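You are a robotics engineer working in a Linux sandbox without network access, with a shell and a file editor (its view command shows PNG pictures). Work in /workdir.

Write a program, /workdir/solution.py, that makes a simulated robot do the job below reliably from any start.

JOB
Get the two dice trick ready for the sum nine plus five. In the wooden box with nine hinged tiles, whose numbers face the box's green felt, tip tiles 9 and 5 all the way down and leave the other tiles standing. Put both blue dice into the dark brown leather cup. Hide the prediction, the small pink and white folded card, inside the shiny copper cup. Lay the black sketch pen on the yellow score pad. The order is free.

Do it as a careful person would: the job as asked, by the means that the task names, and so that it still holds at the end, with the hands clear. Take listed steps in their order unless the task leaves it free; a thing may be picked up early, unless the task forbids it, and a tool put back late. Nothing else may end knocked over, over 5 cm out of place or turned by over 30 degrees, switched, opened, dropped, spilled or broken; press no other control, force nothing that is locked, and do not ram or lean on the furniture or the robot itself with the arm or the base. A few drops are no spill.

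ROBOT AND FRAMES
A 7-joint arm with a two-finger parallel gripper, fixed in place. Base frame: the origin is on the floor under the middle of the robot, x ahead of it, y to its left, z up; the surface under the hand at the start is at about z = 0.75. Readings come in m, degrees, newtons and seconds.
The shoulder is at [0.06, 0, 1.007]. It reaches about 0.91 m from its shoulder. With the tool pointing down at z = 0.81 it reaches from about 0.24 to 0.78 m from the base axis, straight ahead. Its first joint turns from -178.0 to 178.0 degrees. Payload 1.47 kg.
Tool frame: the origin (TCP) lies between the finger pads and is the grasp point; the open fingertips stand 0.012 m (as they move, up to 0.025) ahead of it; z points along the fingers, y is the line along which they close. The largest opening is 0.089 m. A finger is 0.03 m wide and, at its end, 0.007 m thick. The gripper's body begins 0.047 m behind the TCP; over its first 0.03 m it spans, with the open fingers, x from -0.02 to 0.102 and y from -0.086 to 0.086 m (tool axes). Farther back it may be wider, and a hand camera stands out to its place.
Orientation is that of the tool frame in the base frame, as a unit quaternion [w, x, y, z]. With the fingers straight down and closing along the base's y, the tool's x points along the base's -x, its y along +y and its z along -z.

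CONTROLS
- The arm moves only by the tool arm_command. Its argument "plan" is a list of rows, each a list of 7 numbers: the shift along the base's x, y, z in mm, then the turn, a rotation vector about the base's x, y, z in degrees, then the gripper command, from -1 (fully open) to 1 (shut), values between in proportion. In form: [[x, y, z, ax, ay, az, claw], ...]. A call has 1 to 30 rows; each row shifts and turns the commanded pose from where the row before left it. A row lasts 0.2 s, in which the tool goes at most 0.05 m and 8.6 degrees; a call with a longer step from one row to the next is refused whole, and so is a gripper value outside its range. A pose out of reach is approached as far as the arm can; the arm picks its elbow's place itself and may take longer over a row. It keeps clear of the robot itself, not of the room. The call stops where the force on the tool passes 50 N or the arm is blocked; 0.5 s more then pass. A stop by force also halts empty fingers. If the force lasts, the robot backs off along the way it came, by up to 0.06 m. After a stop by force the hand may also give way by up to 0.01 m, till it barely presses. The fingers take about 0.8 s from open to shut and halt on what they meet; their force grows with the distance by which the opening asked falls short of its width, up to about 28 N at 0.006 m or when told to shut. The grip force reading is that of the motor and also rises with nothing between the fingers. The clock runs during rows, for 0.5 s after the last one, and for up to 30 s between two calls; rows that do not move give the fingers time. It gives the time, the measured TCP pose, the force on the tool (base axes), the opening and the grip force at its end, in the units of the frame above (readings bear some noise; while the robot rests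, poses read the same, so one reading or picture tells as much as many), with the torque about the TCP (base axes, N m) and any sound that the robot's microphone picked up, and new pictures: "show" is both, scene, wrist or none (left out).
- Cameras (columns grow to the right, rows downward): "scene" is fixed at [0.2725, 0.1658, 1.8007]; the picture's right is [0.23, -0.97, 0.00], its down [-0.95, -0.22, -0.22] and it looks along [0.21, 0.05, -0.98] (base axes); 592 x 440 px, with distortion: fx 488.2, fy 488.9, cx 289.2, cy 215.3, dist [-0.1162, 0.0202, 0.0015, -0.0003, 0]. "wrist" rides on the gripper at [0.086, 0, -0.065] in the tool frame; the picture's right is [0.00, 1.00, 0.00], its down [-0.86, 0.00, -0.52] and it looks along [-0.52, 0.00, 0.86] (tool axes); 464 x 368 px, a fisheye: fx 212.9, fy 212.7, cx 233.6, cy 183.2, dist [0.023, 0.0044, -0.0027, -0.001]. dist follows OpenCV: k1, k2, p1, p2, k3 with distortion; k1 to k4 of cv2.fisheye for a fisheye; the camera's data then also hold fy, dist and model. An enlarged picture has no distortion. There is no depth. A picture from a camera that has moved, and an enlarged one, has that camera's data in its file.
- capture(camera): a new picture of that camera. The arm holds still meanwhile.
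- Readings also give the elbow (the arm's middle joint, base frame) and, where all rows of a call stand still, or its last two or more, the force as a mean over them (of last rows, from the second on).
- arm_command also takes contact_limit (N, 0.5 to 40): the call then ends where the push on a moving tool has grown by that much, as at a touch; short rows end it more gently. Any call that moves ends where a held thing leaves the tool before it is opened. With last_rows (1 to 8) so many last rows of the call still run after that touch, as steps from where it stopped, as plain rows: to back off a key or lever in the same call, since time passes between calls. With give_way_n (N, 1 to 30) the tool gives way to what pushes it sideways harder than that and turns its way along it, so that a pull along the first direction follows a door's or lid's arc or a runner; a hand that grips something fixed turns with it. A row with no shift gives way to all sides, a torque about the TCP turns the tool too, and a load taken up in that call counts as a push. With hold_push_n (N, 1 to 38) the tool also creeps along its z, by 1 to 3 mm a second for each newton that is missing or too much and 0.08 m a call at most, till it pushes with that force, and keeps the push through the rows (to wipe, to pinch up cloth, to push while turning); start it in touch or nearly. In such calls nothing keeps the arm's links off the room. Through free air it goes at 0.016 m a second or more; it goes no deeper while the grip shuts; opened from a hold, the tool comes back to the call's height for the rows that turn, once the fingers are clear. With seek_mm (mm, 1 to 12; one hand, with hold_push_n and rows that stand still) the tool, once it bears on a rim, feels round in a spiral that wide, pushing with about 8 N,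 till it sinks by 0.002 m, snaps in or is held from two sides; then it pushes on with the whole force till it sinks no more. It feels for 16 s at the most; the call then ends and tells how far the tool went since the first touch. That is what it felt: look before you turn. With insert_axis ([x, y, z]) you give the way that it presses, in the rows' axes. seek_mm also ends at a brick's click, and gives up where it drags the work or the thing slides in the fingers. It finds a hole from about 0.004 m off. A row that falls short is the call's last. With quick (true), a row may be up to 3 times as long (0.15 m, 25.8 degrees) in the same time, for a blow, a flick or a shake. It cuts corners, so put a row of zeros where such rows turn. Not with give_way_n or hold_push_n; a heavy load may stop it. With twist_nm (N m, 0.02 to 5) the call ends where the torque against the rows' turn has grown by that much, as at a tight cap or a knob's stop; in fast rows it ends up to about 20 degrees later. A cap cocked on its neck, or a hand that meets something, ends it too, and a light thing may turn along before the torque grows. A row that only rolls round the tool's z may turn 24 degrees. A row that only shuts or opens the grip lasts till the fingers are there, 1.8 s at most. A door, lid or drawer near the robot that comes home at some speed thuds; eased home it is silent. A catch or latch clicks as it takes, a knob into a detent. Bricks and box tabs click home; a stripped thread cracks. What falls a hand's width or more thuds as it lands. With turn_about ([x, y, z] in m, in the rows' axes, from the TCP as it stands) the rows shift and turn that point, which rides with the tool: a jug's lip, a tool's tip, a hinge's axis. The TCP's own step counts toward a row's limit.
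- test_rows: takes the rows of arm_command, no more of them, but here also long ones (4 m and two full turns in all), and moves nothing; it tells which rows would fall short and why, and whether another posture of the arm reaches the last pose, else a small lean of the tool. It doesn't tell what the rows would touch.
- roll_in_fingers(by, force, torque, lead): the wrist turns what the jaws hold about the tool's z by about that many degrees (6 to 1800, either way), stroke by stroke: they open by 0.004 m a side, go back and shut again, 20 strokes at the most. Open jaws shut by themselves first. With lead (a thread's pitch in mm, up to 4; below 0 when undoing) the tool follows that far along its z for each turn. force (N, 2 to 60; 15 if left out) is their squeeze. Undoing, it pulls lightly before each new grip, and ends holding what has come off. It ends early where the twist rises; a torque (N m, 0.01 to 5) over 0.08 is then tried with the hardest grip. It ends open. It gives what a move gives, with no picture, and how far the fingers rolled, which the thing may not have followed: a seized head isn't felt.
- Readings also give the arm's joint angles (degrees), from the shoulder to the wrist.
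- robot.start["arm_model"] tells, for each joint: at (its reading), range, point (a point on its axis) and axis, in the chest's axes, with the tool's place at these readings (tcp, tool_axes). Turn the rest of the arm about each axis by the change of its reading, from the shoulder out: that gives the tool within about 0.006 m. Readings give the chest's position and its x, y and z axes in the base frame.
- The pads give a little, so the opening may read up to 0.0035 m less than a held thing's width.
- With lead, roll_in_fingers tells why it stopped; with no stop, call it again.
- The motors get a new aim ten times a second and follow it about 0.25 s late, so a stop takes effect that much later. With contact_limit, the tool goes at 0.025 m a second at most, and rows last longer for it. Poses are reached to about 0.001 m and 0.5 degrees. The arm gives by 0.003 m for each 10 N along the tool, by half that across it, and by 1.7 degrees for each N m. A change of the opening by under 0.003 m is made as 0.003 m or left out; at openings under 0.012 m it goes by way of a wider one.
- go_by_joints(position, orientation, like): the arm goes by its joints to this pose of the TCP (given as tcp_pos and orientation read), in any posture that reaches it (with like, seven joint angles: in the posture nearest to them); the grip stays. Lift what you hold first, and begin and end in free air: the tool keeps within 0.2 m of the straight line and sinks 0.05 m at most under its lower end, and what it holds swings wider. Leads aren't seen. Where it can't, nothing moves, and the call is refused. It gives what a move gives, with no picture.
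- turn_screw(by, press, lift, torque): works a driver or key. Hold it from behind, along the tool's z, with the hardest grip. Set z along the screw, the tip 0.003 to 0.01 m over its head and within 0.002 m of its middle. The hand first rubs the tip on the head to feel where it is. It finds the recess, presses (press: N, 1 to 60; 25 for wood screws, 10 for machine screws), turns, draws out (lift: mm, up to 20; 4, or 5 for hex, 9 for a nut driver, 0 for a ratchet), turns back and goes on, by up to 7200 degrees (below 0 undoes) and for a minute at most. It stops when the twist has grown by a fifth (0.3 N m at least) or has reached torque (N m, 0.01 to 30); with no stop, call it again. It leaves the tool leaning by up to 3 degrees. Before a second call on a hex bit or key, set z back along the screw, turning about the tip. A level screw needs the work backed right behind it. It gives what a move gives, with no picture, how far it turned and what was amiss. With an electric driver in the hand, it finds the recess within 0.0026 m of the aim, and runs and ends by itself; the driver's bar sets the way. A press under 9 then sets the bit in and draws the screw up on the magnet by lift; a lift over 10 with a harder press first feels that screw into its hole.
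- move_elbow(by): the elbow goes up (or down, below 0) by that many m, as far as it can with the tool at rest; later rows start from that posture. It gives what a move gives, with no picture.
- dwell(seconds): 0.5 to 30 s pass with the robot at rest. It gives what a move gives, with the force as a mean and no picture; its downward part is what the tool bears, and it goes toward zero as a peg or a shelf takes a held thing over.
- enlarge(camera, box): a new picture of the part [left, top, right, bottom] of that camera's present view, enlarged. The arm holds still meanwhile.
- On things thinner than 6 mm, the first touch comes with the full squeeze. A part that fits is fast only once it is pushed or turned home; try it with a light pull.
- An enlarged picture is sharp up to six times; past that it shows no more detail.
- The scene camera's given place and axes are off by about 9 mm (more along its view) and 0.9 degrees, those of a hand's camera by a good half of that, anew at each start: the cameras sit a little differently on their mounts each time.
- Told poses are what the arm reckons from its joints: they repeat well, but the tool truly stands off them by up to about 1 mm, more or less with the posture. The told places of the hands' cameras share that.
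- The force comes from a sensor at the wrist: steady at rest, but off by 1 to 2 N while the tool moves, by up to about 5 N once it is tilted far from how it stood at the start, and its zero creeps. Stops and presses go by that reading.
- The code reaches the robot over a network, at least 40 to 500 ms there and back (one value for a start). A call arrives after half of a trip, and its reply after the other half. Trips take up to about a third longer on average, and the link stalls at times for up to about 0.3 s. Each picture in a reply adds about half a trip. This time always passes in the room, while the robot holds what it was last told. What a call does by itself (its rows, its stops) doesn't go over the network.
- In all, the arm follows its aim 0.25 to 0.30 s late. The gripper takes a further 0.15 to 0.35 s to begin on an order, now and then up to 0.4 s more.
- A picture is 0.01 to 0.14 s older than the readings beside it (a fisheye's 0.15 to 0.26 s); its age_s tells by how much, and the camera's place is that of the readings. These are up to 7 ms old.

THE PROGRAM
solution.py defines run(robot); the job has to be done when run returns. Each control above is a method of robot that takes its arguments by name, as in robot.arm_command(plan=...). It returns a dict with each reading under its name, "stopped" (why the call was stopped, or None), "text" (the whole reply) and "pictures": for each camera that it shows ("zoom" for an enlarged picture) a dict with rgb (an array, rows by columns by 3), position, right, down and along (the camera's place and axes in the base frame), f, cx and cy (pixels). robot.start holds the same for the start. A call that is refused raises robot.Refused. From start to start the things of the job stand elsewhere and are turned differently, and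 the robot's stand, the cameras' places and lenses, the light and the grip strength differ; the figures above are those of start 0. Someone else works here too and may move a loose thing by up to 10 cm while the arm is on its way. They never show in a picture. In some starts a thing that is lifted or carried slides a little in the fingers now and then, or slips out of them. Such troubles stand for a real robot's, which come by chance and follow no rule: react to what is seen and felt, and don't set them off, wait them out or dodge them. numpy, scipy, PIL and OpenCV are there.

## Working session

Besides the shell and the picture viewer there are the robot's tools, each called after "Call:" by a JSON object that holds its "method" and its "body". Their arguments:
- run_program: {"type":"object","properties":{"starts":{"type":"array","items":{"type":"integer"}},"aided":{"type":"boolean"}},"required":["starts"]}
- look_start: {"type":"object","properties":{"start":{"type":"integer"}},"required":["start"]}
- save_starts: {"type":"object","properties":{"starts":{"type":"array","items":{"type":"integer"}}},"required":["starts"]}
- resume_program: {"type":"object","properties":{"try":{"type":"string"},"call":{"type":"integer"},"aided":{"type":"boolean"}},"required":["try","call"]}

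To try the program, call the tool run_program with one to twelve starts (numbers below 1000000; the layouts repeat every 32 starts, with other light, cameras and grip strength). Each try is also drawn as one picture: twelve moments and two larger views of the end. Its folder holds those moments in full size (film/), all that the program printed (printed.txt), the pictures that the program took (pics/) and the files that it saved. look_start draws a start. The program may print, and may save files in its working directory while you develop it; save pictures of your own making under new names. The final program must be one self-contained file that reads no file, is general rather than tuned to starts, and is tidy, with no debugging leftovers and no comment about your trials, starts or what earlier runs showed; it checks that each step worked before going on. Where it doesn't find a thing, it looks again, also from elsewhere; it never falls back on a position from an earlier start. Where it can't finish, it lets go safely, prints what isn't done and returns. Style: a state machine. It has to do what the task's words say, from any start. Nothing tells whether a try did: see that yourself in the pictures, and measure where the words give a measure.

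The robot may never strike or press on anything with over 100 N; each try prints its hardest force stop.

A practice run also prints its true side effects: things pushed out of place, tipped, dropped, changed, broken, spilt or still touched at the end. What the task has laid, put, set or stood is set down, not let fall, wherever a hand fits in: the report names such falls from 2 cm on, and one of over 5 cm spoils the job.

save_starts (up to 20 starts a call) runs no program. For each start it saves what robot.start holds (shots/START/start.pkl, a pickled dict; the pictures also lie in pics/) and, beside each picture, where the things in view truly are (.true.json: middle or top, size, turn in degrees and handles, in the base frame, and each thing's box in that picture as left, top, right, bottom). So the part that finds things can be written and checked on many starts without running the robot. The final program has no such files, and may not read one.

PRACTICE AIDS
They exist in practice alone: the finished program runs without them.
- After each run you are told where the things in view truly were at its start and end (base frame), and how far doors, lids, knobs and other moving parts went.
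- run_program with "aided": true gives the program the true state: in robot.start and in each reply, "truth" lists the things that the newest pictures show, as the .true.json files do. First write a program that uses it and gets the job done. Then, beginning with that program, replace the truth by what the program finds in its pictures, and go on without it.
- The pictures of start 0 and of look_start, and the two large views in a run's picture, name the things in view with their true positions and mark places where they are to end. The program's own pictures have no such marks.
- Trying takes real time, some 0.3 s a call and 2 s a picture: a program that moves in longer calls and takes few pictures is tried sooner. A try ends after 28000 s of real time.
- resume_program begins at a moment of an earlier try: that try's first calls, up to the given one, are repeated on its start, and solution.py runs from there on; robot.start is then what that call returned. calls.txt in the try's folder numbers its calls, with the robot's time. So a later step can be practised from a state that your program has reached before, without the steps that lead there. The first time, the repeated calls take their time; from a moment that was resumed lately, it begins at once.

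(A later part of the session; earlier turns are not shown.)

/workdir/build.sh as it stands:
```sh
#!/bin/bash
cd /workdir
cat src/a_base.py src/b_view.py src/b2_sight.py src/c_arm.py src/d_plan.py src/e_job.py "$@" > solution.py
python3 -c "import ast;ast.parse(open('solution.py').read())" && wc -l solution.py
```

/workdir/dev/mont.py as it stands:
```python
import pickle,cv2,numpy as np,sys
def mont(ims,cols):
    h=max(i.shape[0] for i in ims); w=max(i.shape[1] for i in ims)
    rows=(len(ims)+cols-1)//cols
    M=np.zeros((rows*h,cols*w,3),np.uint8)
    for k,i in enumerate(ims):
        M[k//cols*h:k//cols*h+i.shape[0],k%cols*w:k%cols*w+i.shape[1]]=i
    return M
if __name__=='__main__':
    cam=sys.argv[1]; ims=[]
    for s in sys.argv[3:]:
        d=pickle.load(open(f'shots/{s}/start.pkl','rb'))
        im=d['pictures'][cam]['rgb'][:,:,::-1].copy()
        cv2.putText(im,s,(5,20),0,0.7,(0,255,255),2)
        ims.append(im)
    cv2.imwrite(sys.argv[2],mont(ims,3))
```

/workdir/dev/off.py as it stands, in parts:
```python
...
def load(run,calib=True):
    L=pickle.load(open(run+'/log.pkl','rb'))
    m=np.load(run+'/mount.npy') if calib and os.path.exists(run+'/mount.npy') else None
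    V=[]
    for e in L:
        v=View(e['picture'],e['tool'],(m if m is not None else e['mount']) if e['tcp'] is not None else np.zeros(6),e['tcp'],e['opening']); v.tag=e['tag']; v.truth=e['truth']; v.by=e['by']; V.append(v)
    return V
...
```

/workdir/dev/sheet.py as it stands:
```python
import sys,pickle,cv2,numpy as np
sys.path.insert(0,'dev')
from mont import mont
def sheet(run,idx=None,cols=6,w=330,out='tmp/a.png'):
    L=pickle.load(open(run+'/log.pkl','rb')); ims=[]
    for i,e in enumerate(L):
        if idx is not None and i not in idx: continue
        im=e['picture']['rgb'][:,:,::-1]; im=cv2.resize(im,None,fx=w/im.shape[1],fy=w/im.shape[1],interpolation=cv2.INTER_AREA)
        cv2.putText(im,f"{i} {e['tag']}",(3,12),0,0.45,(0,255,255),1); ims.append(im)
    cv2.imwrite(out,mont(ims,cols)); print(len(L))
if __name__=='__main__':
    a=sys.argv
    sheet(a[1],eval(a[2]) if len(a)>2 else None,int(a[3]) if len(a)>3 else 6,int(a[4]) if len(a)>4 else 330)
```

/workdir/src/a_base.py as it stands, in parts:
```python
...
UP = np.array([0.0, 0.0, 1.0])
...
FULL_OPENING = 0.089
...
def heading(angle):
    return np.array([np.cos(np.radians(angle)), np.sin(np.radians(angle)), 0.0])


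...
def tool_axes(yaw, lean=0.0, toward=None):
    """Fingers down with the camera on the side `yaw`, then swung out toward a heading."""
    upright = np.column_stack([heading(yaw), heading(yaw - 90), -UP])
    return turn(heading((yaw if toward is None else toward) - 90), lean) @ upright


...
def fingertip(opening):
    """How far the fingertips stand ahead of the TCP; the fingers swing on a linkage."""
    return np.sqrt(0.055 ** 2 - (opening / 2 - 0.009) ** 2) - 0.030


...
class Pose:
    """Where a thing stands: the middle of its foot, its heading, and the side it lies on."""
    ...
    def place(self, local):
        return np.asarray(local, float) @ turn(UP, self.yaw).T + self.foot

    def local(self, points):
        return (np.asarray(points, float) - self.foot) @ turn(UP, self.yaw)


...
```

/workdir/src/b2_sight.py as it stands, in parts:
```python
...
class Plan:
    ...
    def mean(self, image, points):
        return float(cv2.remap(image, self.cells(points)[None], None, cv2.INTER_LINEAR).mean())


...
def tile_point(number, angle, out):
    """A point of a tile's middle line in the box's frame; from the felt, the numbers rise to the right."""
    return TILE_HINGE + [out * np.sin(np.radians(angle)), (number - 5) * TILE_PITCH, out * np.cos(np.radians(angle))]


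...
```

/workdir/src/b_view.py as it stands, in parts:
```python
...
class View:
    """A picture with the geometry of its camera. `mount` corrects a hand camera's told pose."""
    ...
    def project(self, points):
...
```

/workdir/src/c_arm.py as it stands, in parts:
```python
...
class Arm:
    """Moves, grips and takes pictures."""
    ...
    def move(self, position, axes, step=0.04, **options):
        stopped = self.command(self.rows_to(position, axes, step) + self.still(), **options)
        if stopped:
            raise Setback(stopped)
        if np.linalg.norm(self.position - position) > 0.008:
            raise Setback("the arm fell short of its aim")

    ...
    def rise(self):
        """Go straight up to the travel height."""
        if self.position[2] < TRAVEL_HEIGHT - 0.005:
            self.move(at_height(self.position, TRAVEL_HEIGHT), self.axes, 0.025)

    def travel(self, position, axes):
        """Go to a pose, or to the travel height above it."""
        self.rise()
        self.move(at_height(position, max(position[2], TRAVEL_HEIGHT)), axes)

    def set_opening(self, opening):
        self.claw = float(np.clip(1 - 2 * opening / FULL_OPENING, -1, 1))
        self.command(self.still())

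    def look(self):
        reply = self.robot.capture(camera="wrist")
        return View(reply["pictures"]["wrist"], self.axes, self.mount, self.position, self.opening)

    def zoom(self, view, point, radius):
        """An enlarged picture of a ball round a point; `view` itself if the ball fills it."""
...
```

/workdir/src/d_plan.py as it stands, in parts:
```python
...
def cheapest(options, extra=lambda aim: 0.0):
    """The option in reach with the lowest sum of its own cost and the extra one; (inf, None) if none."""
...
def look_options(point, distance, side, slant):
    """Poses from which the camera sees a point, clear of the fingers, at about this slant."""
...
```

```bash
if __name__=='__main__':
  print([reachable(a.position,a.axes) for a in (camera_aim(*p) for p in WIDE_SWEEP+CLOSE_SWEEP)])
  for s in range(32):
    sc=Scene(None); sc.leads=layout(s); o=[]; t0=time.process_time()
    for st in STEPS[:3]:
        for pose in list(sc.leads[st.thing]):
            place=sc.leads[st.place][0]; sol=[x for x in sc.solids(pose) if x.clearance([pose.foot])<0.15]
            c,a=cheapest(st.grips(pose,place),partial(crowding,sol))
            if a is None: o.append(st.thing+' NONE'); continue
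            cl=min([x.clearance(a.hand()) for x in sol]+[.099]); sc.leads[st.thing].remove(pose)
            c2,b=cheapest(st.drops(a,place))
            o.append(f"{st.thing} c{c:.0f} l{lean(a):.0f} cl{1000*cl:.0f} > "+(f"c{c2:.0f} l{lean(b):.0f} z{b.position[2]:.3f} |" if b else 'NONE'))
    o.append('tiles '+str([cheapest(tile_strokes(sc.leads['box'][0],n))[0] for n in (9,5)]))
    print(s,*o,'%.1fs'%(time.process_time()-t0))
E
python3 dev/t_plan.py
```

```text
1391 solution.py
[True, True, True, True, True, True, True, True, True, True, True, True, True, True, True, True, True, True, True]
0 die c54 l0 cl9 > c-27 l0 z0.827 | die c2 l0 cl51 > c-27 l0 z0.827 | card c1 l0 cl18 > c13 l5 z0.864 | pen c5 l0 cl99 > c1 l0 z0.784 | tiles [0.0, 0.0] 0.6s
1 die c1 l0 cl30 > c-27 l0 z0.827 | die c1 l0 cl73 > c-27 l0 z0.827 | card c0 l0 cl55 > c33 l40 z0.858 | pen c6 l0 cl99 > c2 l0 z0.784 | tiles [0.0, 0.0] 0.5s
2 die c1 l0 cl17 > c-27 l0 z0.827 | die c1 l0 cl67 > c-27 l0 z0.827 | card c4 l0 cl57 > c36 l45 z0.857 | pen c8 l0 cl60 > c2 l0 z0.784 | tiles [0.0, 0.0] 0.5s
3 die c9 l0 cl9 > c-27 l0 z0.827 | die c2 l0 cl16 > c-27 l0 z0.827 | card c1 l0 cl18 > c27 l35 z0.855 | pen c19 l10 cl41 > c0 l10 z0.786 | tiles [0.0, 0.0] 0.6s
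4 die c18 l0 cl8 > c-27 l0 z0.827 | die c1 l0 cl48 > c-27 l0 z0.827 | card c4 l0 cl29 > c26 l25 z0.862 | pen c5 l0 cl48 > c2 l0 z0.784 | tiles [0.0, 0.0] 0.5s
5 die c1 l0 cl17 > c-27 l0 z0.827 | die c1 l0 cl19 > c-27 l0 z0.827 | card c1 l0 cl99 > c25 l20 z0.862 | pen c14 l0 cl18 > c10 l6 z0.784 | tiles [0.0, 0.0] 0.6s
6 die c4 l0 cl18 > c-27 l0 z0.827 | die c64 l0 cl9 > c-27 l0 z0.827 | card c3 l0 cl20 > c27 l35 z0.855 | pen c7 l0 cl99 > c2 l0 z0.784 | tiles [0.0, 0.0] 0.6s
7 die c83 l15 cl6 > c-21 l10 z0.830 | die c1 l0 cl99 > c-27 l0 z0.827 | card c2 l0 cl18 > c33 l40 z0.858 | pen c7 l0 cl99 > c3 l0 z0.784 | tiles [0.0, 0.0] 0.7s
8 die c1 l0 cl36 > c-27 l0 z0.827 | die c0 l0 cl55 > c-27 l0 z0.827 | card c4 l0 cl55 > c27 l35 z0.855 | pen c57 l30 cl39 > c8 l30 z0.788 | tiles [0.0, 0.0] 0.6s
9 die c6 l0 cl19 > c-27 l0 z0.827 | die c2 l0 cl99 > c-27 l0 z0.827 | card c1 l0 cl17 > c13 l5 z0.864 | pen c4 l0 cl99 > c1 l0 z0.784 | tiles [0.0, 0.0] 0.6s
10 die c1 l0 cl12 > c-27 l0 z0.827 | die c1 l0 cl19 > c-27 l0 z0.827 | card c213 l0 cl4 > c32 l35 z0.857 | pen c15 l0 cl99 > c11 l6 z0.784 | tiles [0.0, 0.0] 0.7s
11 die c0 l0 cl15 > c-27 l0 z0.827 | die c0 l0 cl99 > c-27 l0 z0.827 | card c3 l0 cl32 > c20 l15 z0.863 | pen c51 l0 cl11 > c2 l0 z0.784 | tiles [0.0, 0.0] 0.6s
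12 die c1 l0 cl27 > c-27 l0 z0.827 | die c2 l0 cl42 > c-27 l0 z0.827 | card c9 l0 cl10 > c27 l35 z0.855 | pen c7 l0 cl18 > c3 l0 z0.784 | tiles [0.0, 0.0] 0.5s
13 die c42 l30 cl9 > c-18 l5 z0.831 | die c1 l0 cl27 > c-27 l0 z0.827 | card c2 l0 cl27 > c25 l20 z0.862 | pen c5 l0 cl46 > c1 l0 z0.784 | tiles [0.0, 0.0] 0.6s
14 die c1 l0 cl18 > c-27 l0 z0.827 | die c1 l0 cl32 > c-27 l0 z0.827 | card c4 l0 cl41 > c26 l25 z0.862 | pen c6 l0 cl99 > c2 l0 z0.784 | tiles [0.0, 0.0] 0.6s
15 die c0 l0 cl39 > c-27 l0 z0.827 | die c2 l0 cl30 > c-27 l0 z0.827 | card c1 l0 cl99 > c27 l35 z0.855 | pen c44 l0 cl99 > c40 l24 z0.782 | tiles [0.0, 0.0] 0.6s
16 die c9 l0 cl9 > c-27 l0 z0.827 | die c56 l0 cl9 > c-27 l0 z0.827 | card c1 l0 cl99 > c17 l10 z0.863 | pen c7 l0 cl74 > c3 l0 z0.784 | tiles [0.0, 0.0] 0.7s
17 die c7 l0 cl15 > c-27 l0 z0.827 | die c4 l0 cl18 > c-27 l0 z0.827 | card c3 l0 cl45 > c10 l0 z0.864 | pen c6 l0 cl99 > c2 l0 z0.784 | tiles [0.0, 0.0] 0.6s
18 die c1 l0 cl48 > c-27 l0 z0.827 | die c0 l0 cl99 > c-27 l0 z0.827 | card c2 l0 cl18 > c10 l0 z0.864 | pen c7 l0 cl99 > c3 l0 z0.784 | tiles [0.0, 0.0] 0.6s
19 die c2 l0 cl20 > c-27 l0 z0.827 | die c2 l0 cl69 > c-27 l0 z0.827 | card c41 l15 cl9 > c12 l0 z0.867 | pen c6 l0 cl99 > c1 l0 z0.784 | tiles [0.0, 0.0] 0.6s
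20 die c0 l0 cl22 > c-27 l0 z0.827 | die c2 l0 cl25 > c-27 l0 z0.827 | card c2 l0 cl48 > c27 l35 z0.855 | pen c25 l0 cl59 > c21 l12 z0.784 | tiles [0.0, 0.0] 0.6s
21 die c2 l0 cl18 > c-27 l0 z0.827 | die c51 l0 cl8 > c-27 l0 z0.827 | card c1 l0 cl76 > c26 l25 z0.862 | pen c24 l0 cl46 > c21 l12 z0.784 | tiles [0.0, 0.0] 0.6s
22 die c51 l0 cl10 > c-27 l0 z0.827 | die c1 l0 cl29 > c-27 l0 z0.827 | card c14 l0 cl9 > c10 l0 z0.864 | pen c6 l0 cl99 > c2 l0 z0.784 | tiles [0.0, 0.0] 0.6s
23 die c6 l0 cl17 > c-27 l0 z0.827 | die c14 l0 cl9 > c-27 l0 z0.827 | card c36 l0 cl11 > c33 l25 z0.858 | pen c4 l0 cl43 > c0 l0 z0.784 | tiles [0.0, 0.0] 0.6s
24 die c1 l0 cl16 > c-27 l0 z0.827 | die c1 l0 cl38 > c-27 l0 z0.827 | card c3 l0 cl27 > c13 l5 z0.864 | pen c4 l0 cl99 > c0 l0 z0.784 | tiles [0.0, 0.0] 0.6s
25 die c10 l0 cl9 > c-27 l0 z0.827 | die c1 l0 cl39 > c-27 l0 z0.827 | card c2 l0 cl18 > c36 l45 z0.857 | pen c5 l0 cl99 > c1 l0 z0.784 | tiles [0.0, 0.0] 0.6s
26 die c1 l0 cl58 > c-27 l0 z0.827 | die c4 l0 cl15 > c-27 l0 z0.827 | card c3 l0 cl14 > c17 l10 z0.863 | pen c5 l0 cl99 > c1 l0 z0.784 | tiles [0.0, 0.0] 0.6s
27 die c2 l0 cl15 > c-27 l0 z0.827 | die c2 l0 cl36 > c-27 l0 z0.827 | card c3 l0 cl99 > c26 l25 z0.862 | pen c43 l20 cl12 > c9 l20 z0.788 | tiles [0.0, 0.0] 0.6s
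28 die c2 l0 cl46 > c-27 l0 z0.827 | die c1 l0 cl22 > c-27 l0 z0.827 | card c4 l0 cl31 > c26 l25 z0.862 | pen c4 l0 cl25 > c1 l0 z0.784 | tiles [0.0, 0.0] 0.6s
29 die c10 l0 cl9 > c-27 l0 z0.827 | die c0 l0 cl39 > c-27 l0 z0.827 | card c1 l0 cl88 > c25 l20 z0.862 | pen c50 l30 cl99 > c1 l30 z0.788 | tiles [0.0, 0.0] 0.6s
30 die c2 l0 cl21 > c-27 l0 z0.827 | die c1 l0 cl32 > c-27 l0 z0.827 | card c1 l0 cl45 > c13 l5 z0.864 | pen c5 l0 cl99 > c0 l0 z0.784 | tiles [0.0, 0.0] 0.6s
31 die c1 l0 cl27 > c-27 l0 z0.827 | die c1 l0 cl67 > c-27 l0 z0.827 | card c1 l0 cl18 > c27 l35 z0.855 | pen c14 l0 cl44 > c10 l6 z0.784 | tiles [0.0, 0.0] 0.6s
```

Call:
{"method": "run_program", "body": {"starts": [70], "aided": true}}

```text
start 70: the program ran to its end; ended at 524 s after 307 calls; force stops 0; side effects: tile was changed; picture: runs/009_start70/film.png
truly, at the start (base frame, m): number nine tile middle [0.456, 0.411, 0.789], turned to -0.0 degrees (shut 0.0, open 118.0); number five tile middle [0.539, 0.327, 0.789], turned to -0.0 degrees (shut 0.0, open 118.0); blue die middle [0.501, 0.213, 0.759], turned -152.0 degrees; dice cup middle [0.11, 0.444, 0.794], turned 53.0 degrees; blue die middle [0.649, 0.191, 0.759], turned 1.0 degrees; folded card middle [0.564, 0.126, 0.75], turned -135.0 degrees; conjuring cup middle [0.407, 0.767, 0.79], turned 69.0 degrees; black sketch pen middle [0.269, 0.289, 0.755], turned -40.0 degrees; score pad middle [0.755, -0.025, 0.754], turned -27.0 degrees; pen cap middle [0.225, 0.326, 0.755], turned -40.0 degrees
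truly, at the end (base frame, m): number nine tile middle [0.476, 0.431, 0.766], turned to 118.0 degrees (shut 0.0, open 118.0); number five tile middle [0.559, 0.347, 0.766], turned to 118.0 degrees (shut 0.0, open 118.0); dice cup middle [0.11, 0.444, 0.794], turned 53.0 degrees; folded card middle [0.566, 0.138, 0.75], turned -104.0 degrees; conjuring cup middle [0.407, 0.767, 0.79], turned 69.0 degrees; black sketch pen middle [0.749, -0.03, 0.763], turned -137.0 degrees; score pad middle [0.755, -0.025, 0.754], turned -27.0 degrees; number eight tile middle [0.477, 0.39, 0.789], turned to -0.0 degrees (shut 0.0, open 118.0); number seven tile middle [0.498, 0.369, 0.789], turned to -0.0 degrees (shut 0.0, open 118.0); number six tile middle [0.538, 0.368, 0.766], turned to 118.0 degrees (shut 0.0, open 118.0); number four tile middle [0.56, 0.307, 0.789], turned to -0.0 degrees (shut 0.0, open 118.0); number tile box middle [0.587, 0.375, 0.768], turned 135.0 degrees; number three tile middle [0.581, 0.286, 0.789], turned to -0.0 degrees (shut 0.0, open 118.0); number two tile middle [0.602, 0.265, 0.789], turned to -0.0 degrees (shut 0.0, open 118.0); number one tile middle [0.623, 0.244, 0.789], turned to -0.0 degrees (shut 0.0, open 118.0); playing card middle [0.735, 0.547, 0.771], turned -38.0 degrees
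truly, parts that move: number nine tile turns from 0 (shut) to 118 (open) degrees: -0 at the start, -0 to 118 on the way, 118 at the end; number five tile turns from 0 (shut) to 118 (open) degrees: -0 at the start, -0 to 118 on the way, 118 at the end; number eight tile turns from 0 (shut) to 118 (open) degrees: -0 at the start, -0 to -0 on the way, -0 at the end; number seven tile turns from 0 (shut) to 118 (open) degrees: -0 at the start, -0 to -0 on the way, -0 at the end; number six tile turns from 0 (shut) to 118 (open) degrees: -0 at the start, -0 to 118 on the way, 118 at the end; number four tile turns from 0 (shut) to 118 (open) degrees: -0 at the start, -0 to -0 on the way, -0 at the end; number three tile turns from 0 (shut) to 118 (open) degrees: -0 at the start, -0 to -0 on the way, -0 at the end; number two tile turns from 0 (shut) to 118 (open) degrees: -0 at the start, -0 to -0 on the way, -0 at the end
43,0.7670,0.750,0d) d2.2
  aim deliver cost 27 (extra 0) [0.3917 0.7584 0.8547] roll 1 lean 35 open 0.022 cpu 0.0
  #91 t308 confirm copper cup 0.00 (0.4078,0.7695,0.750,0d) d4.3
deliver: the copper cup is not where it was
  #93 t312 examine copper cup 0.72 (0.4048,0.7674,0.750,0d) d2.9
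  aim deliver cost 27 (extra 0) [0.3922 0.7588 0.8547] roll 1 lean 35 open 0.022 cpu 0.0
  #95 t315 confirm copper cup 0.00 (0.4088,0.7709,0.750,0d) d5.3
deliver: the copper cup is not where it was
  #97 t319 examine copper cup 0.72 (0.4044,0.7673,0.750,0d) d2.9
  aim deliver cost 27 (extra 0) [0.3917 0.7586 0.8547] roll 1 lean 35 open 0.022 cpu 0.0
  #99 t322 confirm copper cup 0.00 (0.4079,0.7703,0.750,0d) d4.6
deliver: the copper cup is not where it was
  [stop] 337.0 stopped in row 5: the force on the tool changed by as much as was asked; the commanded pose now lies on the ro [0.5557, 0.129, 0.7892] [-0.3, -0.5, 1.2] 0.012
  #101 t347 examine pad 0.69 (0.7531,-0.0253,0.750,63d) d0.3
  #103 t352 examine pen 0.89 (0.2655,0.2935,0.750,141d) d0.9
  aim pick cost 7 (extra 0) [0.2655 0.2935 0.776 ] roll -86 lean 0 open 0.026 cpu 0.2
  #105 t363 confirm pen 0.79 (0.2664,0.2914,0.750,140d) d2.2
  shut 0.008 [-0.1, -0.2, 0.1]
  aim deliver cost 2 (extra 0) [ 0.7531 -0.0253  0.784 ] roll -45 lean 0 open 0.02 cpu 0.1
  #106 t381 confirm pad 0.47 (0.7537,-0.0258,0.750,63d) d0.8
  [stop] 387.4 stopped in row 8: the force on the tool changed by as much as was asked; the commanded pose now lies on the ro [0.7538, -0.0251, 0.7849] [0.1, -0.4, 0.4] 0.008
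  #108 t396 examine pad 0.67 (0.7529,-0.0254,0.750,63d) d0.1
  #109 t402 examine box 0.45 (0.5832,0.3752,0.750,45d) d0.5
  tiles uuuuuuuuu
  aim tip cost 0 (extra 0) [0.4262 0.3841 0.8273] roll 1 lean 0 open 0.0 cpu 0.0
  shut 0.0 [-0.1, -0.4, -0.1]
  #110 t407 confirm box 0.27 (0.5868,0.3757,0.750,45d) d3.6
  #111 t421 examine box 0.42 (0.5817,0.3764,0.750,45d) d2.3
  tiles uuuuuuuud
  aim tip cost 0 (extra 0) [0.5087 0.3024 0.8273] roll -11 lean 0 open 0.0 cpu 0.0
  shut 0.0 [-0.3, 0.0, 0.1]
  #112 t426 confirm box 0.29 (0.5849,0.3773,0.750,45d) d3.3
  #113 t439 examine box 0.41 (0.5819,0.3759,0.750,45d) d2.7
  tiles uuuudduud
  #115 t444 examine leather cup 0.81 (0.1084,0.4443,0.750,0d) d1.1
  inside blue 96 mm2
pick: the die is nowhere to be seen
  #136 t518 examine pad 0.67 (0.7529,-0.0254,0.750,63d) d0.2
Not done: both blue dice in the leather cup; the card in the copper cup; tiles 9 and 5 down and the others standing
end t 523.3
```

```bash
cd /workdir && head -45 runs/009_start70/printed.txt | cut -c1-170; python3 dev/sheet.py runs/009_start70 "[8,10,12,14,16,18,20,22,24,26,28,30,32,34,36,38,40,42,44,46,91,93,105,106,108,109,110,111,112,113]" 6 290
```

```text
  mount [ 4.5  1.2 -3.5  6.7 -8.3 -1.7] {'box': 1, 'pad': 1, 'leather cup': 2, 'copper cup': 1, 'die': 2, 'card': 1, 'pen': 1}
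  #8 t35 examine leather cup 0.82 (0.1083,0.4439,0.750,0d) d0.7
  inside blue 0 mm2
  #10 t40 examine die 0.91 (0.4991,0.2128,0.750,29d) d0.5
  aim pick cost 4 (extra 0) [0.4991 0.2128 0.778 ] roll 87 lean 0 open 0.038 cpu 0.1
  #12 t51 confirm die 0.91 (0.4983,0.2138,0.750,29d) d1.3
  shut 0.0181 [0.3, -0.3, -0.1]
  aim deliver cost -27 (extra 0) [0.1083 0.4439 0.827 ] roll 0 lean 0 open 0.024 cpu 0.1
  #14 t67 confirm leather cup 0.54 (0.1083,0.4429,0.750,0d) d1.0
  #16 t79 examine leather cup 0.81 (0.1083,0.4439,0.750,0d) d0.7
  inside blue 26 mm2
  #18 t85 examine die 0.90 (0.6471,0.1915,0.750,-178d) d0.8
  aim pick cost 70 (extra 21) [0.6471 0.1915 0.778 ] roll 76 lean 0 open 0.038 cpu 0.2
  #20 t95 confirm die 0.88 (0.6465,0.1920,0.750,-176d) d0.7
  shut 0.0217 [-0.1, -0.4, -0.1]
  aim deliver cost -27 (extra 0) [0.1083 0.4439 0.827 ] roll 0 lean 0 open 0.024 cpu 0.1
  #22 t112 confirm leather cup 0.53 (0.1083,0.4429,0.750,0d) d1.0
  #24 t124 examine leather cup 0.81 (0.1083,0.4439,0.750,0d) d0.7
  inside blue 98 mm2
pick: the die is nowhere to be seen
  #45 t194 examine leather cup 0.81 (0.1084,0.4438,0.750,0d) d0.7
  inside blue 194 mm2
  #47 t200 examine copper cup 0.93 (0.4046,0.7670,0.750,0d) d2.9
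  inside paper 0 mm2
  #51 t213 examine card 0.91 (0.5590,0.1273,0.750,-136d) d3.0
  aim pick cost 3 (extra 0) [0.5552 0.1281 0.7866] roll -63 lean 0 open 0.046 cpu 0.0
  #53 t224 confirm card 0.94 (0.5597,0.1266,0.750,-135d) d1.0
  shut 0.012 [-0.1, -0.1, 1.7]
  aim deliver cost 27 (extra 0) [0.392  0.7583 0.8547] roll 1 lean 35 open 0.022 cpu 0.0
  #55 t241 confirm copper cup 0.00 (0.4081,0.7700,0.750,0d) d4.6
deliver: the copper cup is not where it was
  #57 t246 examine copper cup 0.74 (0.4044,0.7676,0.750,0d) d2.9
  aim deliver cost 27 (extra 0) [0.3917 0.759  0.8547] roll 1 lean 35 open 0.022 cpu 0.0
  #59 t249 confirm copper cup 0.00 (0.4074,0.7696,0.750,0d) d3.6
deliver: the copper cup is not where it was
  #61 t253 examine copper cup 0.73 (0.4048,0.7673,0.750,0d) d2.5
  aim deliver cost 27 (extra 0) [0.3921 0.7587 0.8547] roll 1 lean 35 open 0.022 cpu 0.0
  #63 t257 confirm copper cup 0.00 (0.4083,0.7703,0.750,0d) d4.6
deliver: the copper cup is not where it was
  #65 t261 examine copper cup 0.75 (0.4045,0.7672,0.750,0d) d2.5
  aim deliver cost 27 (extra 0) [0.3918 0.7585 0.8547] roll 1 lean 35 open 0.022 cpu 0.0
  #67 t264 confirm copper cup 0.00 (0.4080,0.7697,0.750,0d) d4.3
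deliver: the copper cup is not where it was
  #69 t268 examine copper cup 0.73 (0.4042,0.7671,0.750,0d) d2.8
  aim deliver cost 27 (extra 0) [0.3916 0.7585 0.8547] roll 1 lean 35 open 0.022 cpu 0.0
137
```

View /workdir/tmp/a.png

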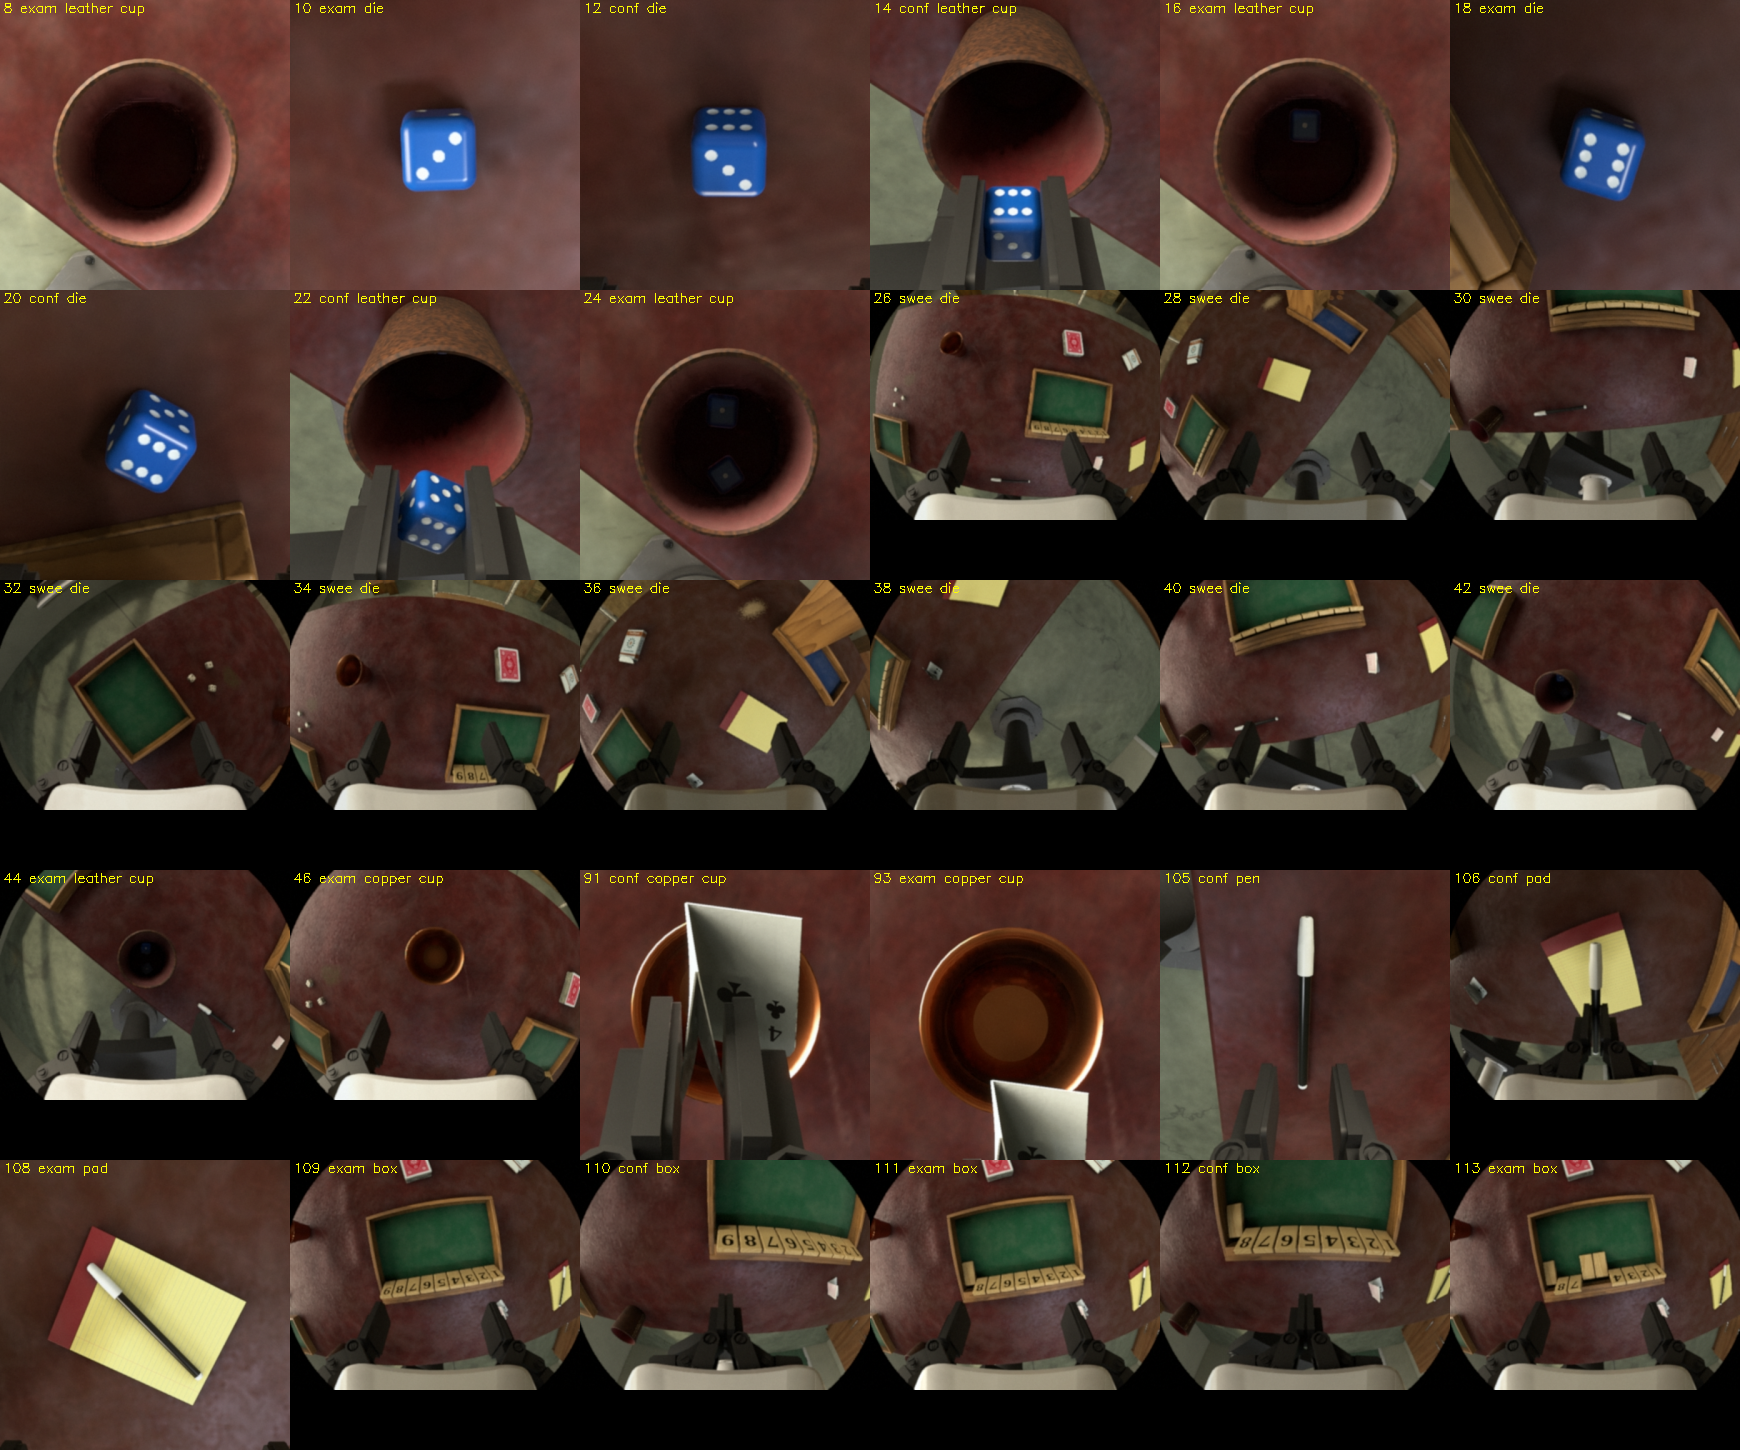

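```bash
cd /workdir && grep -n "" runs/009_start70/calls.txt | sed -n 66,76p | cut -c1-150; cat > dev/exp1.py <<'E'

def run(robot):
    a=Arm(robot); a.mount=np.array([4.5,1.2,-3.5,6.7,-8.3,-1.7])/1000
    a.set_opening(FULL_OPENING)
    cup=np.array([0.1083,0.4439,0.75])
    aim=cheapest(look_options(cup+0.088*UP,0.17,0,0))[1]; a.travel(aim.position,aim.axes)
    v=a.look(); a.zoom(v,cup+0.088*UP,0.055); a.zoom(v,cup+0.02*UP,0.03)
    r=robot.enlarge(camera='wrist',box=[int(x) for x in (*(v.project(cup+0.02*UP)-22),*(v.project(cup+0.02*UP)+22))]); View(r['pictures']['zoom'],a.axes,a.mount,a.position,a.opening)
    box=Pose(np.array([0.5867-0.0015,0.3751,0.75]),45)
    a.set_opening(0.0)
    for pitch,h in((0,0.034),(0,0.039),(25,0.038)):
      axes=tool_axes(45,pitch)
      for off in(-0.009,-0.007,-0.005,-0.003,0.003,0.005,0.007,0.009):
        edge=box.place(tile_point(5,0,h)+[-0.027,off,0]); p=edge-axes@[0.015,0,fingertip(0)]
        if off==-0.009: a.travel(p,axes)
        a.move(p,axes,0.02); a.move(p+0.016*heading(45),axes,0.004)
        r=robot.capture(camera='wrist'); T={t['name'].split()[1]:t['now'] for t in r['truth'] if 'now' in t}
        print(pitch,h,off,[T.get(k) for k in('four','five','six')],np.round(1000*box.local(a.position),1))
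        a.move(p,axes,0.004)
      a.rise(); v=a.look(); a.zoom(v,box.place(tile_point(5,-20,0.03)),0.06)
E
./build.sh dev/exp1.py dev/log.py
```

```text
66:66 131.3 s arm_command
67:67 131.7 s capture
68:68 134.8 s arm_command
69:69 135.2 s capture
70:70 138.2 s arm_command
71:71 138.6 s capture
72:72 142.9 s arm_command
73:73 143.3 s capture
74:74 146.4 s arm_command
75:75 146.9 s capture
76:76 149.8 s arm_command
1411 solution.py
```

Call:
{"method": "resume_program", "body": {"try": "009_start70", "call": 66, "aided": true}}

```text
start 70: the program ran to its end; ended at 306 s after 115 calls; force stops 0; side effects: none; picture: runs/010_start70/film.png
truly, at the start (base frame, m): number nine tile middle [0.456, 0.411, 0.789], turned to -0.0 degrees (shut 0.0, open 118.0); number five tile middle [0.539, 0.327, 0.789], turned to -0.0 degrees (shut 0.0, open 118.0); blue die middle [0.501, 0.213, 0.759], turned -152.0 degrees; dice cup middle [0.11, 0.444, 0.794], turned 53.0 degrees; blue die middle [0.649, 0.191, 0.759], turned 1.0 degrees; folded card middle [0.564, 0.126, 0.75], turned -135.0 degrees; conjuring cup middle [0.407, 0.767, 0.79], turned 69.0 degrees; black sketch pen middle [0.269, 0.289, 0.755], turned -40.0 degrees; score pad middle [0.755, -0.025, 0.754], turned -27.0 degrees; pen cap middle [0.225, 0.326, 0.755], turned -40.0 degrees
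truly, at the end (base frame, m): number nine tile middle [0.455, 0.411, 0.789], turned to -0.0 degrees (shut 0.0, open 118.0); number five tile middle [0.538, 0.328, 0.789], turned to -0.0 degrees (shut 0.0, open 118.0); dice cup middle [0.11, 0.444, 0.794], turned 53.0 degrees; folded card middle [0.564, 0.126, 0.75], turned -135.0 degrees; conjuring cup middle [0.407, 0.767, 0.79], turned 69.0 degrees; black sketch pen middle [0.269, 0.289, 0.755], turned -40.0 degrees; score pad middle [0.755, -0.025, 0.754], turned -27.0 degrees; number six tile middle [0.518, 0.349, 0.789], turned to -0.0 degrees (shut 0.0, open 118.0); number four tile middle [0.559, 0.307, 0.789], turned to -0.0 degrees (shut 0.0, open 118.0); number seven tile middle [0.497, 0.369, 0.789], turned to -0.0 degrees (shut 0.0, open 118.0); number three tile middle [0.58, 0.286, 0.789], turned to -0.0 degrees (shut 0.0, open 118.0); number eight tile middle [0.476, 0.39, 0.789], turned to -0.0 degrees (shut 0.0, open 118.0); number two tile middle [0.601, 0.265, 0.789], turned to -0.0 degrees (shut 0.0, open 118.0); number tile box middle [0.586, 0.375, 0.768], turned 135.0 degrees; number one tile middle [0.622, 0.244, 0.789], turned to -0.0 degrees (shut 0.0, open 118.0); folded card leaf middle [0.559, 0.131, 0.764], turned to 0.3 degrees (shut -50.0, open 120.0)
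truly, parts that move: number nine tile turns from 0 (shut) to 118 (open) degrees: -0 at the start, -0 to -0 on the way, -0 at the end; number five tile turns from 0 (shut) to 118 (open) degrees: -0 at the start, -0 to 10.9 on the way, -0 at the end; number eight tile turns from 0 (shut) to 118 (open) degrees: -0 at the start, -0 to -0 on the way, -0 at the end; number seven tile turns from 0 (shut) to 118 (open) degrees: -0 at the start, -0 to -0 on the way, -0 at the end; number six tile turns from 0 (shut) to 118 (open) degrees: -0 at the start, -0 to 1.3 on the way, -0 at the end; number four tile turns from 0 (shut) to 118 (open) degrees: -0 at the start, -0 to -0 on the way, -0 at the end; number three tile turns from 0 (shut) to 118 (open) degrees: -0 at the start, -0 to -0 on the way, -0 at the end; number two tile turns from 0 (shut) to 118 (open) degrees: -0 at the start, -0 to -0 on the way, -0 at the end
  shut 0.0 [0.3, -0.3, 0.3]
0 0.034 -0.009 [-0.0, 10.7, -0.0] [-85.5  -9.1  78. ]
0 0.034 -0.007 [-0.0, 9.7, -0.0] [-86.4  -6.1  77.3]
0 0.034 -0.005 [-0.0, 10.4, -0.0] [-85.8  -5.   77.5]
0 0.034 -0.003 [-0.0, 10.4, -0.0] [-86.   -2.8  77.8]
0 0.034 0.003 [-0.0, 10.4, -0.0] [-86.9   2.5  77.3]
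0 0.034 0.005 [-0.0, 9.9, -0.0] [-85.8   4.7  77. ]
0 0.034 0.007 [-0.0, 10.0, -0.0] [-86.    7.6  76.8]
0 0.034 0.009 [-0.0, 9.5, 0.0] [-86.4   8.8  77. ]
0 0.039 -0.009 [-0.0, 10.1, -0.0] [-85.8  -9.2  82.4]
0 0.039 -0.007 [-0.0, 9.8, -0.0] [-86.1  -5.7  82.3]
0 0.039 -0.005 [-0.0, 10.0, -0.0] [-85.9  -4.2  82.2]
0 0.039 -0.003 [-0.0, 9.8, -0.0] [-86.   -2.8  81.7]
0 0.039 0.003 [-0.0, 10.8, -0.0] [-85.4   2.5  82.3]
0 0.039 0.005 [-0.0, 10.3, -0.0] [-85.8   4.5  82.5]
0 0.039 0.007 [-0.0, 10.9, -0.0] [-85.3   7.3  82.3]
0 0.039 0.009 [-0.0, 10.0, 1.2] [-85.8   8.8  82. ]
25 0.038 -0.009 [-0.0, 8.3, -0.0] [-94.8  -9.7  73.6]
25 0.038 -0.007 [-0.0, 8.5, -0.0] [-94.5  -7.5  72.8]
25 0.038 -0.005 [-0.0, 9.4, -0.0] [-93.9  -4.8  72.4]
25 0.038 -0.003 [-0.0, 8.6, -0.0] [-94.3  -2.6  72. ]
25 0.038 0.003 [-0.0, 8.6, -0.0] [-95.    3.3  71.5]
25 0.038 0.005 [-0.0, 8.6, -0.0] [-95.    5.1  72.6]
25 0.038 0.007 [-0.0, 8.6, -0.0] [-94.9   7.1  72.1]
25 0.038 0.009 [-0.0, 7.8, -0.0] [-95.2   9.4  72.9]
end t 304.2
```

```bash
cd /workdir && cp runs/010_start70/log.pkl tmp/log010.pkl && cat > dev/exp1.py <<'E'

def run(robot):
    a=Arm(robot)
    box=Pose(np.array([0.5867-0.0015,0.3751,0.75]),45)
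    a.set_opening(0.0)
    def state():
        r=robot.capture(camera='wrist'); T={t['name'].split()[1]:t['now'] for t in r['truth'] if 'now' in t}
        return [T.get(k) for k in('four','five','six')]
    axes=tool_axes(45,0)
    P=lambda h,x,off:box.place(tile_point(5,0,h)+[x,off,0])-axes@[0.015,0,fingertip(0)]
    a.travel(P(.039,-.029,0),axes); a.move(P(.039,-.029,0),axes,0.02)
    for x in(-0.004,0.0,0.003,0.006,0.01):
        a.move(P(.039,x,0),axes,0.004); print('push',x,state())
    for h in(0.034,0.039,0.042):
      for off in(-0.008,-0.006,-0.004,-0.002,0.002,0.004,0.006,0.008):
        a.move(P(h,-.027,0),axes,0.01); a.move(P(h,-.027,off),axes,0.01); o=[]
        for x in(-0.004,0.003,0.010):
            a.move(P(h,x,off),axes,0.004); s=state(); o.append((s[0],s[2]))
            if max(s[0] or 0,s[2] or 0)>3: break
        print(h,off,o,np.round(1000*box.local(a.position),1)[1:])
    a.rise()
E
./build.sh dev/exp1.py dev/log.py; python3 dev/sheet.py runs/010_start70 "[1,2,3,5,7,9]" 6 300
python3 - <<'E'
import pickle,numpy as np
L=pickle.load(open('/workdir/tmp/log010.pkl','rb'))
for i in (1,2,3):
    im=L[i]['picture']['rgb']; print(i,im.shape)
    for r in range(120,350,28): print([tuple(int(x) for x in im[r-2:r+3,c-2:c+3].mean((0,1))) for c in (180,215,240,290)])
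E
```

```text
1412 solution.py
10
1 (464, 464, 3)
[(73, 46, 36), (69, 39, 32), (64, 36, 30), (70, 43, 35)]
[(49, 22, 18), (37, 14, 12), (43, 18, 17), (43, 19, 16)]
[(25, 9, 7), (18, 23, 35), (17, 22, 36), (17, 4, 4)]
[(11, 2, 1), (25, 28, 32), (26, 29, 33), (10, 1, 0)]
[(11, 1, 1), (13, 2, 1), (14, 1, 1), (12, 2, 1)]
[(12, 1, 1), (13, 1, 1), (16, 2, 2), (15, 3, 2)]
[(14, 3, 2), (12, 14, 22), (29, 31, 36), (14, 2, 2)]
[(19, 4, 2), (7, 1, 1), (21, 18, 25), (12, 2, 2)]
[(51, 23, 18), (32, 11, 7), (27, 8, 5), (135, 81, 70)]
2 (464, 464, 3)
[(12, 12, 21), (55, 55, 54), (36, 39, 43), (8, 1, 0)]
[(21, 22, 28), (37, 41, 44), (36, 40, 43), (13, 2, 1)]
[(17, 13, 26), (14, 19, 36), (20, 23, 37), (15, 2, 1)]
[(20, 3, 2), (19, 2, 1), (19, 2, 1), (26, 5, 4)]
[(21, 3, 2), (22, 3, 2), (23, 3, 2), (22, 4, 2)]
[(22, 3, 3), (21, 3, 2), (23, 3, 2), (24, 6, 3)]
[(21, 3, 3), (19, 2, 2), (50, 16, 19), (21, 4, 3)]
[(14, 2, 1), (12, 14, 26), (35, 38, 42), (24, 6, 4)]
[(12, 14, 25), (37, 41, 46), (35, 42, 51), (28, 11, 15)]
3 (464, 464, 3)
[(43, 46, 50), (47, 51, 54), (47, 51, 54), (19, 3, 2)]
[(41, 43, 51), (45, 48, 54), (48, 50, 55), (18, 3, 2)]
[(19, 3, 2), (19, 1, 1), (31, 9, 12), (23, 3, 2)]
[(28, 5, 4), (26, 5, 3), (29, 5, 3), (26, 6, 4)]
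[(27, 4, 3), (30, 5, 4), (30, 5, 4), (29, 7, 4)]
[(28, 4, 4), (28, 5, 3), (31, 5, 4), (31, 9, 6)]
[(27, 4, 3), (29, 6, 4), (30, 4, 3), (28, 6, 5)]
[(21, 3, 2), (22, 14, 26), (33, 34, 41), (28, 7, 5)]
[(16, 16, 30), (44, 48, 54), (47, 51, 56), (34, 15, 22)]
```

View /workdir/tmp/a.png

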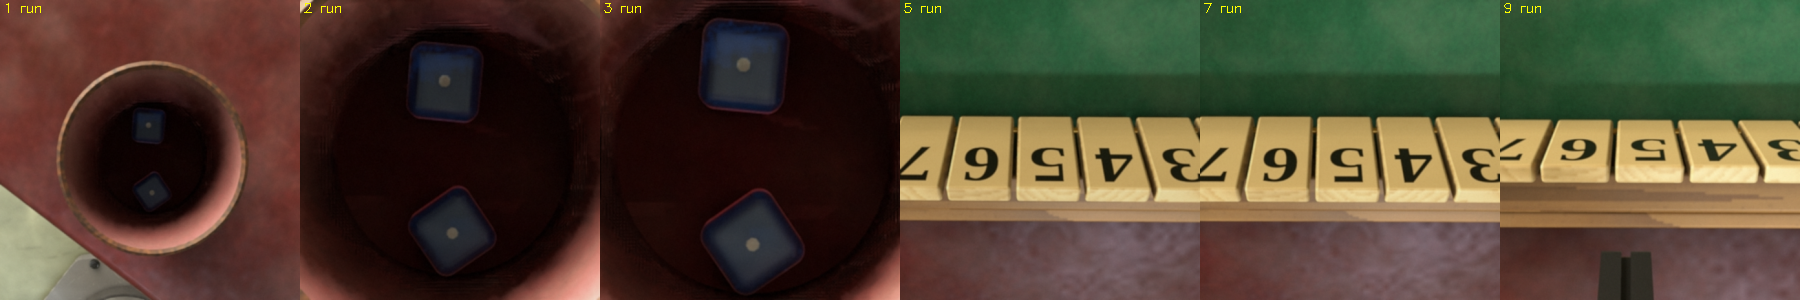

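Call:
{"method": "resume_program", "body": {"try": "009_start70", "call": 66, "aided": true}}

```text
start 70: the program ran to its end; ended at 307 s after 118 calls; force stops 0; side effects: tile was changed; picture: runs/011_start70/film.png
truly, at the start (base frame, m): number nine tile middle [0.456, 0.411, 0.789], turned to -0.0 degrees (shut 0.0, open 118.0); number five tile middle [0.539, 0.327, 0.789], turned to -0.0 degrees (shut 0.0, open 118.0); blue die middle [0.501, 0.213, 0.759], turned -152.0 degrees; dice cup middle [0.11, 0.444, 0.794], turned 53.0 degrees; blue die middle [0.649, 0.191, 0.759], turned 1.0 degrees; folded card middle [0.564, 0.126, 0.75], turned -135.0 degrees; conjuring cup middle [0.407, 0.767, 0.79], turned 69.0 degrees; black sketch pen middle [0.269, 0.289, 0.755], turned -40.0 degrees; score pad middle [0.755, -0.025, 0.754], turned -27.0 degrees; pen cap middle [0.225, 0.326, 0.755], turned -40.0 degrees
truly, at the end (base frame, m): number nine tile middle [0.456, 0.411, 0.789], turned to -0.0 degrees (shut 0.0, open 118.0); number five tile middle [0.559, 0.347, 0.766], turned to 118.0 degrees (shut 0.0, open 118.0); dice cup middle [0.11, 0.444, 0.794], turned 53.0 degrees; folded card middle [0.564, 0.126, 0.75], turned -135.0 degrees; conjuring cup middle [0.407, 0.767, 0.79], turned 69.0 degrees; black sketch pen middle [0.269, 0.289, 0.755], turned -40.0 degrees; score pad middle [0.755, -0.025, 0.754], turned -27.0 degrees; number six tile middle [0.524, 0.354, 0.79], turned to 20.4 degrees (shut 0.0, open 118.0); number four tile middle [0.56, 0.307, 0.789], turned to -0.0 degrees (shut 0.0, open 118.0); number seven tile middle [0.497, 0.369, 0.789], turned to -0.0 degrees (shut 0.0, open 118.0);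 number three tile middle [0.581, 0.286, 0.789], turned to -0.0 degrees (shut 0.0, open 118.0); number eight tile middle [0.477, 0.39, 0.789], turned to -0.0 degrees (shut 0.0, open 118.0); number two tile middle [0.602, 0.265, 0.789], turned to -0.0 degrees (shut 0.0, open 118.0); number tile box middle [0.587, 0.375, 0.768], turned 135.0 degrees; number one tile middle [0.623, 0.244, 0.789], turned to -0.0 degrees (shut 0.0, open 118.0); folded card leaf middle [0.559, 0.131, 0.764], turned to 0.3 degrees (shut -50.0, open 120.0)
truly, parts that move: number nine tile turns from 0 (shut) to 118 (open) degrees: -0 at the start, -0 to -0 on the way, -0 at the end; number five tile turns from 0 (shut) to 118 (open) degrees: -0 at the start, -0 to 118 on the way, 118 at the end; number eight tile turns from 0 (shut) to 118 (open) degrees: -0 at the start, -0 to -0 on the way, -0 at the end; number seven tile turns from 0 (shut) to 118 (open) degrees: -0 at the start, -0 to -0 on the way, -0 at the end; number six tile turns from 0 (shut) to 118 (open) degrees: -0 at the start, -0 to 20.4 on the way, 20.4 at the end; number four tile turns from 0 (shut) to 118 (open) degrees: -0 at the start, -0 to 10.6 on the way, -0 at the end; number three tile turns from 0 (shut) to 118 (open) degrees: -0 at the start, -0 to -0 on the way, -0 at the end; number two tile turns from 0 (shut) to 118 (open) degrees: -0 at the start, -0 to -0 on the way, -0 at the end
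  shut 0.0 [-0.1, -0.7, 0.1]
push -0.004 [-0.0, 19.1, -0.0]
push 0.0 [-0.0, 118.0, -0.0]
push 0.003 [-0.0, 118.0, -0.0]
push 0.006 [-0.0, 118.0, -0.0]
push 0.01 [-0.0, 118.0, -0.0]
0.034 -0.008 [(9.8, -0.0)] [-8.3 77.8]
0.034 -0.006 [(9.6, -0.0)] [-6.1 77.7]
0.034 -0.004 [(2.1, -0.0), (10.5, -0.0)] [-3.8 77.3]
0.034 -0.002 [(-0.0, -0.0), (-0.0, -0.0), (-0.0, -0.0)] [-1.6 77.3]
0.034 0.002 [(-0.0, 2.1), (-0.0, 6.7)] [ 2.1 77. ]
0.034 0.004 [(-0.0, 9.4)] [ 4.1 76.7]
0.034 0.006 [(-0.0, 9.9)] [ 5.7 77.1]
0.034 0.008 [(-0.0, 20.4)] [ 8.1 78.3]
0.039 -0.008 [(-0.0, 20.4)] [-8.2 82.4]
0.039 -0.006 [(-0.0, 20.4)] [-6.  82.4]
0.039 -0.004 [(-0.0, 20.4)] [-4.4 83.1]
0.039 -0.002 [(-0.0, 20.4)] [-2.1 81.7]
0.039 0.002 [(-0.0, 20.4)] [ 2.5 81.9]
0.039 0.004 [(-0.0, 20.4)] [ 4.4 82.1]
0.039 0.006 [(-0.0, 20.4)] [ 5.9 82.4]
0.039 0.008 [(-0.0, 20.4)] [ 7.8 81.8]
0.042 -0.008 [(-0.0, 20.4)] [-8.3 85. ]
0.042 -0.006 [(-0.0, 20.4)] [-5.  85.2]
0.042 -0.004 [(-0.0, 20.4)] [-4.  85.7]
0.042 -0.002 [(-0.0, 20.4)] [-0.7 84.9]
0.042 0.002 [(-0.0, 20.4)] [ 1.9 85.8]
0.042 0.004 [(-0.0, 20.4)] [ 3.3 84.7]
0.042 0.006 [(-0.0, 20.4)] [ 5.9 86.2]
0.042 0.008 [(-0.0, 20.4)] [ 7.4 84.8]
end t 306.8
```

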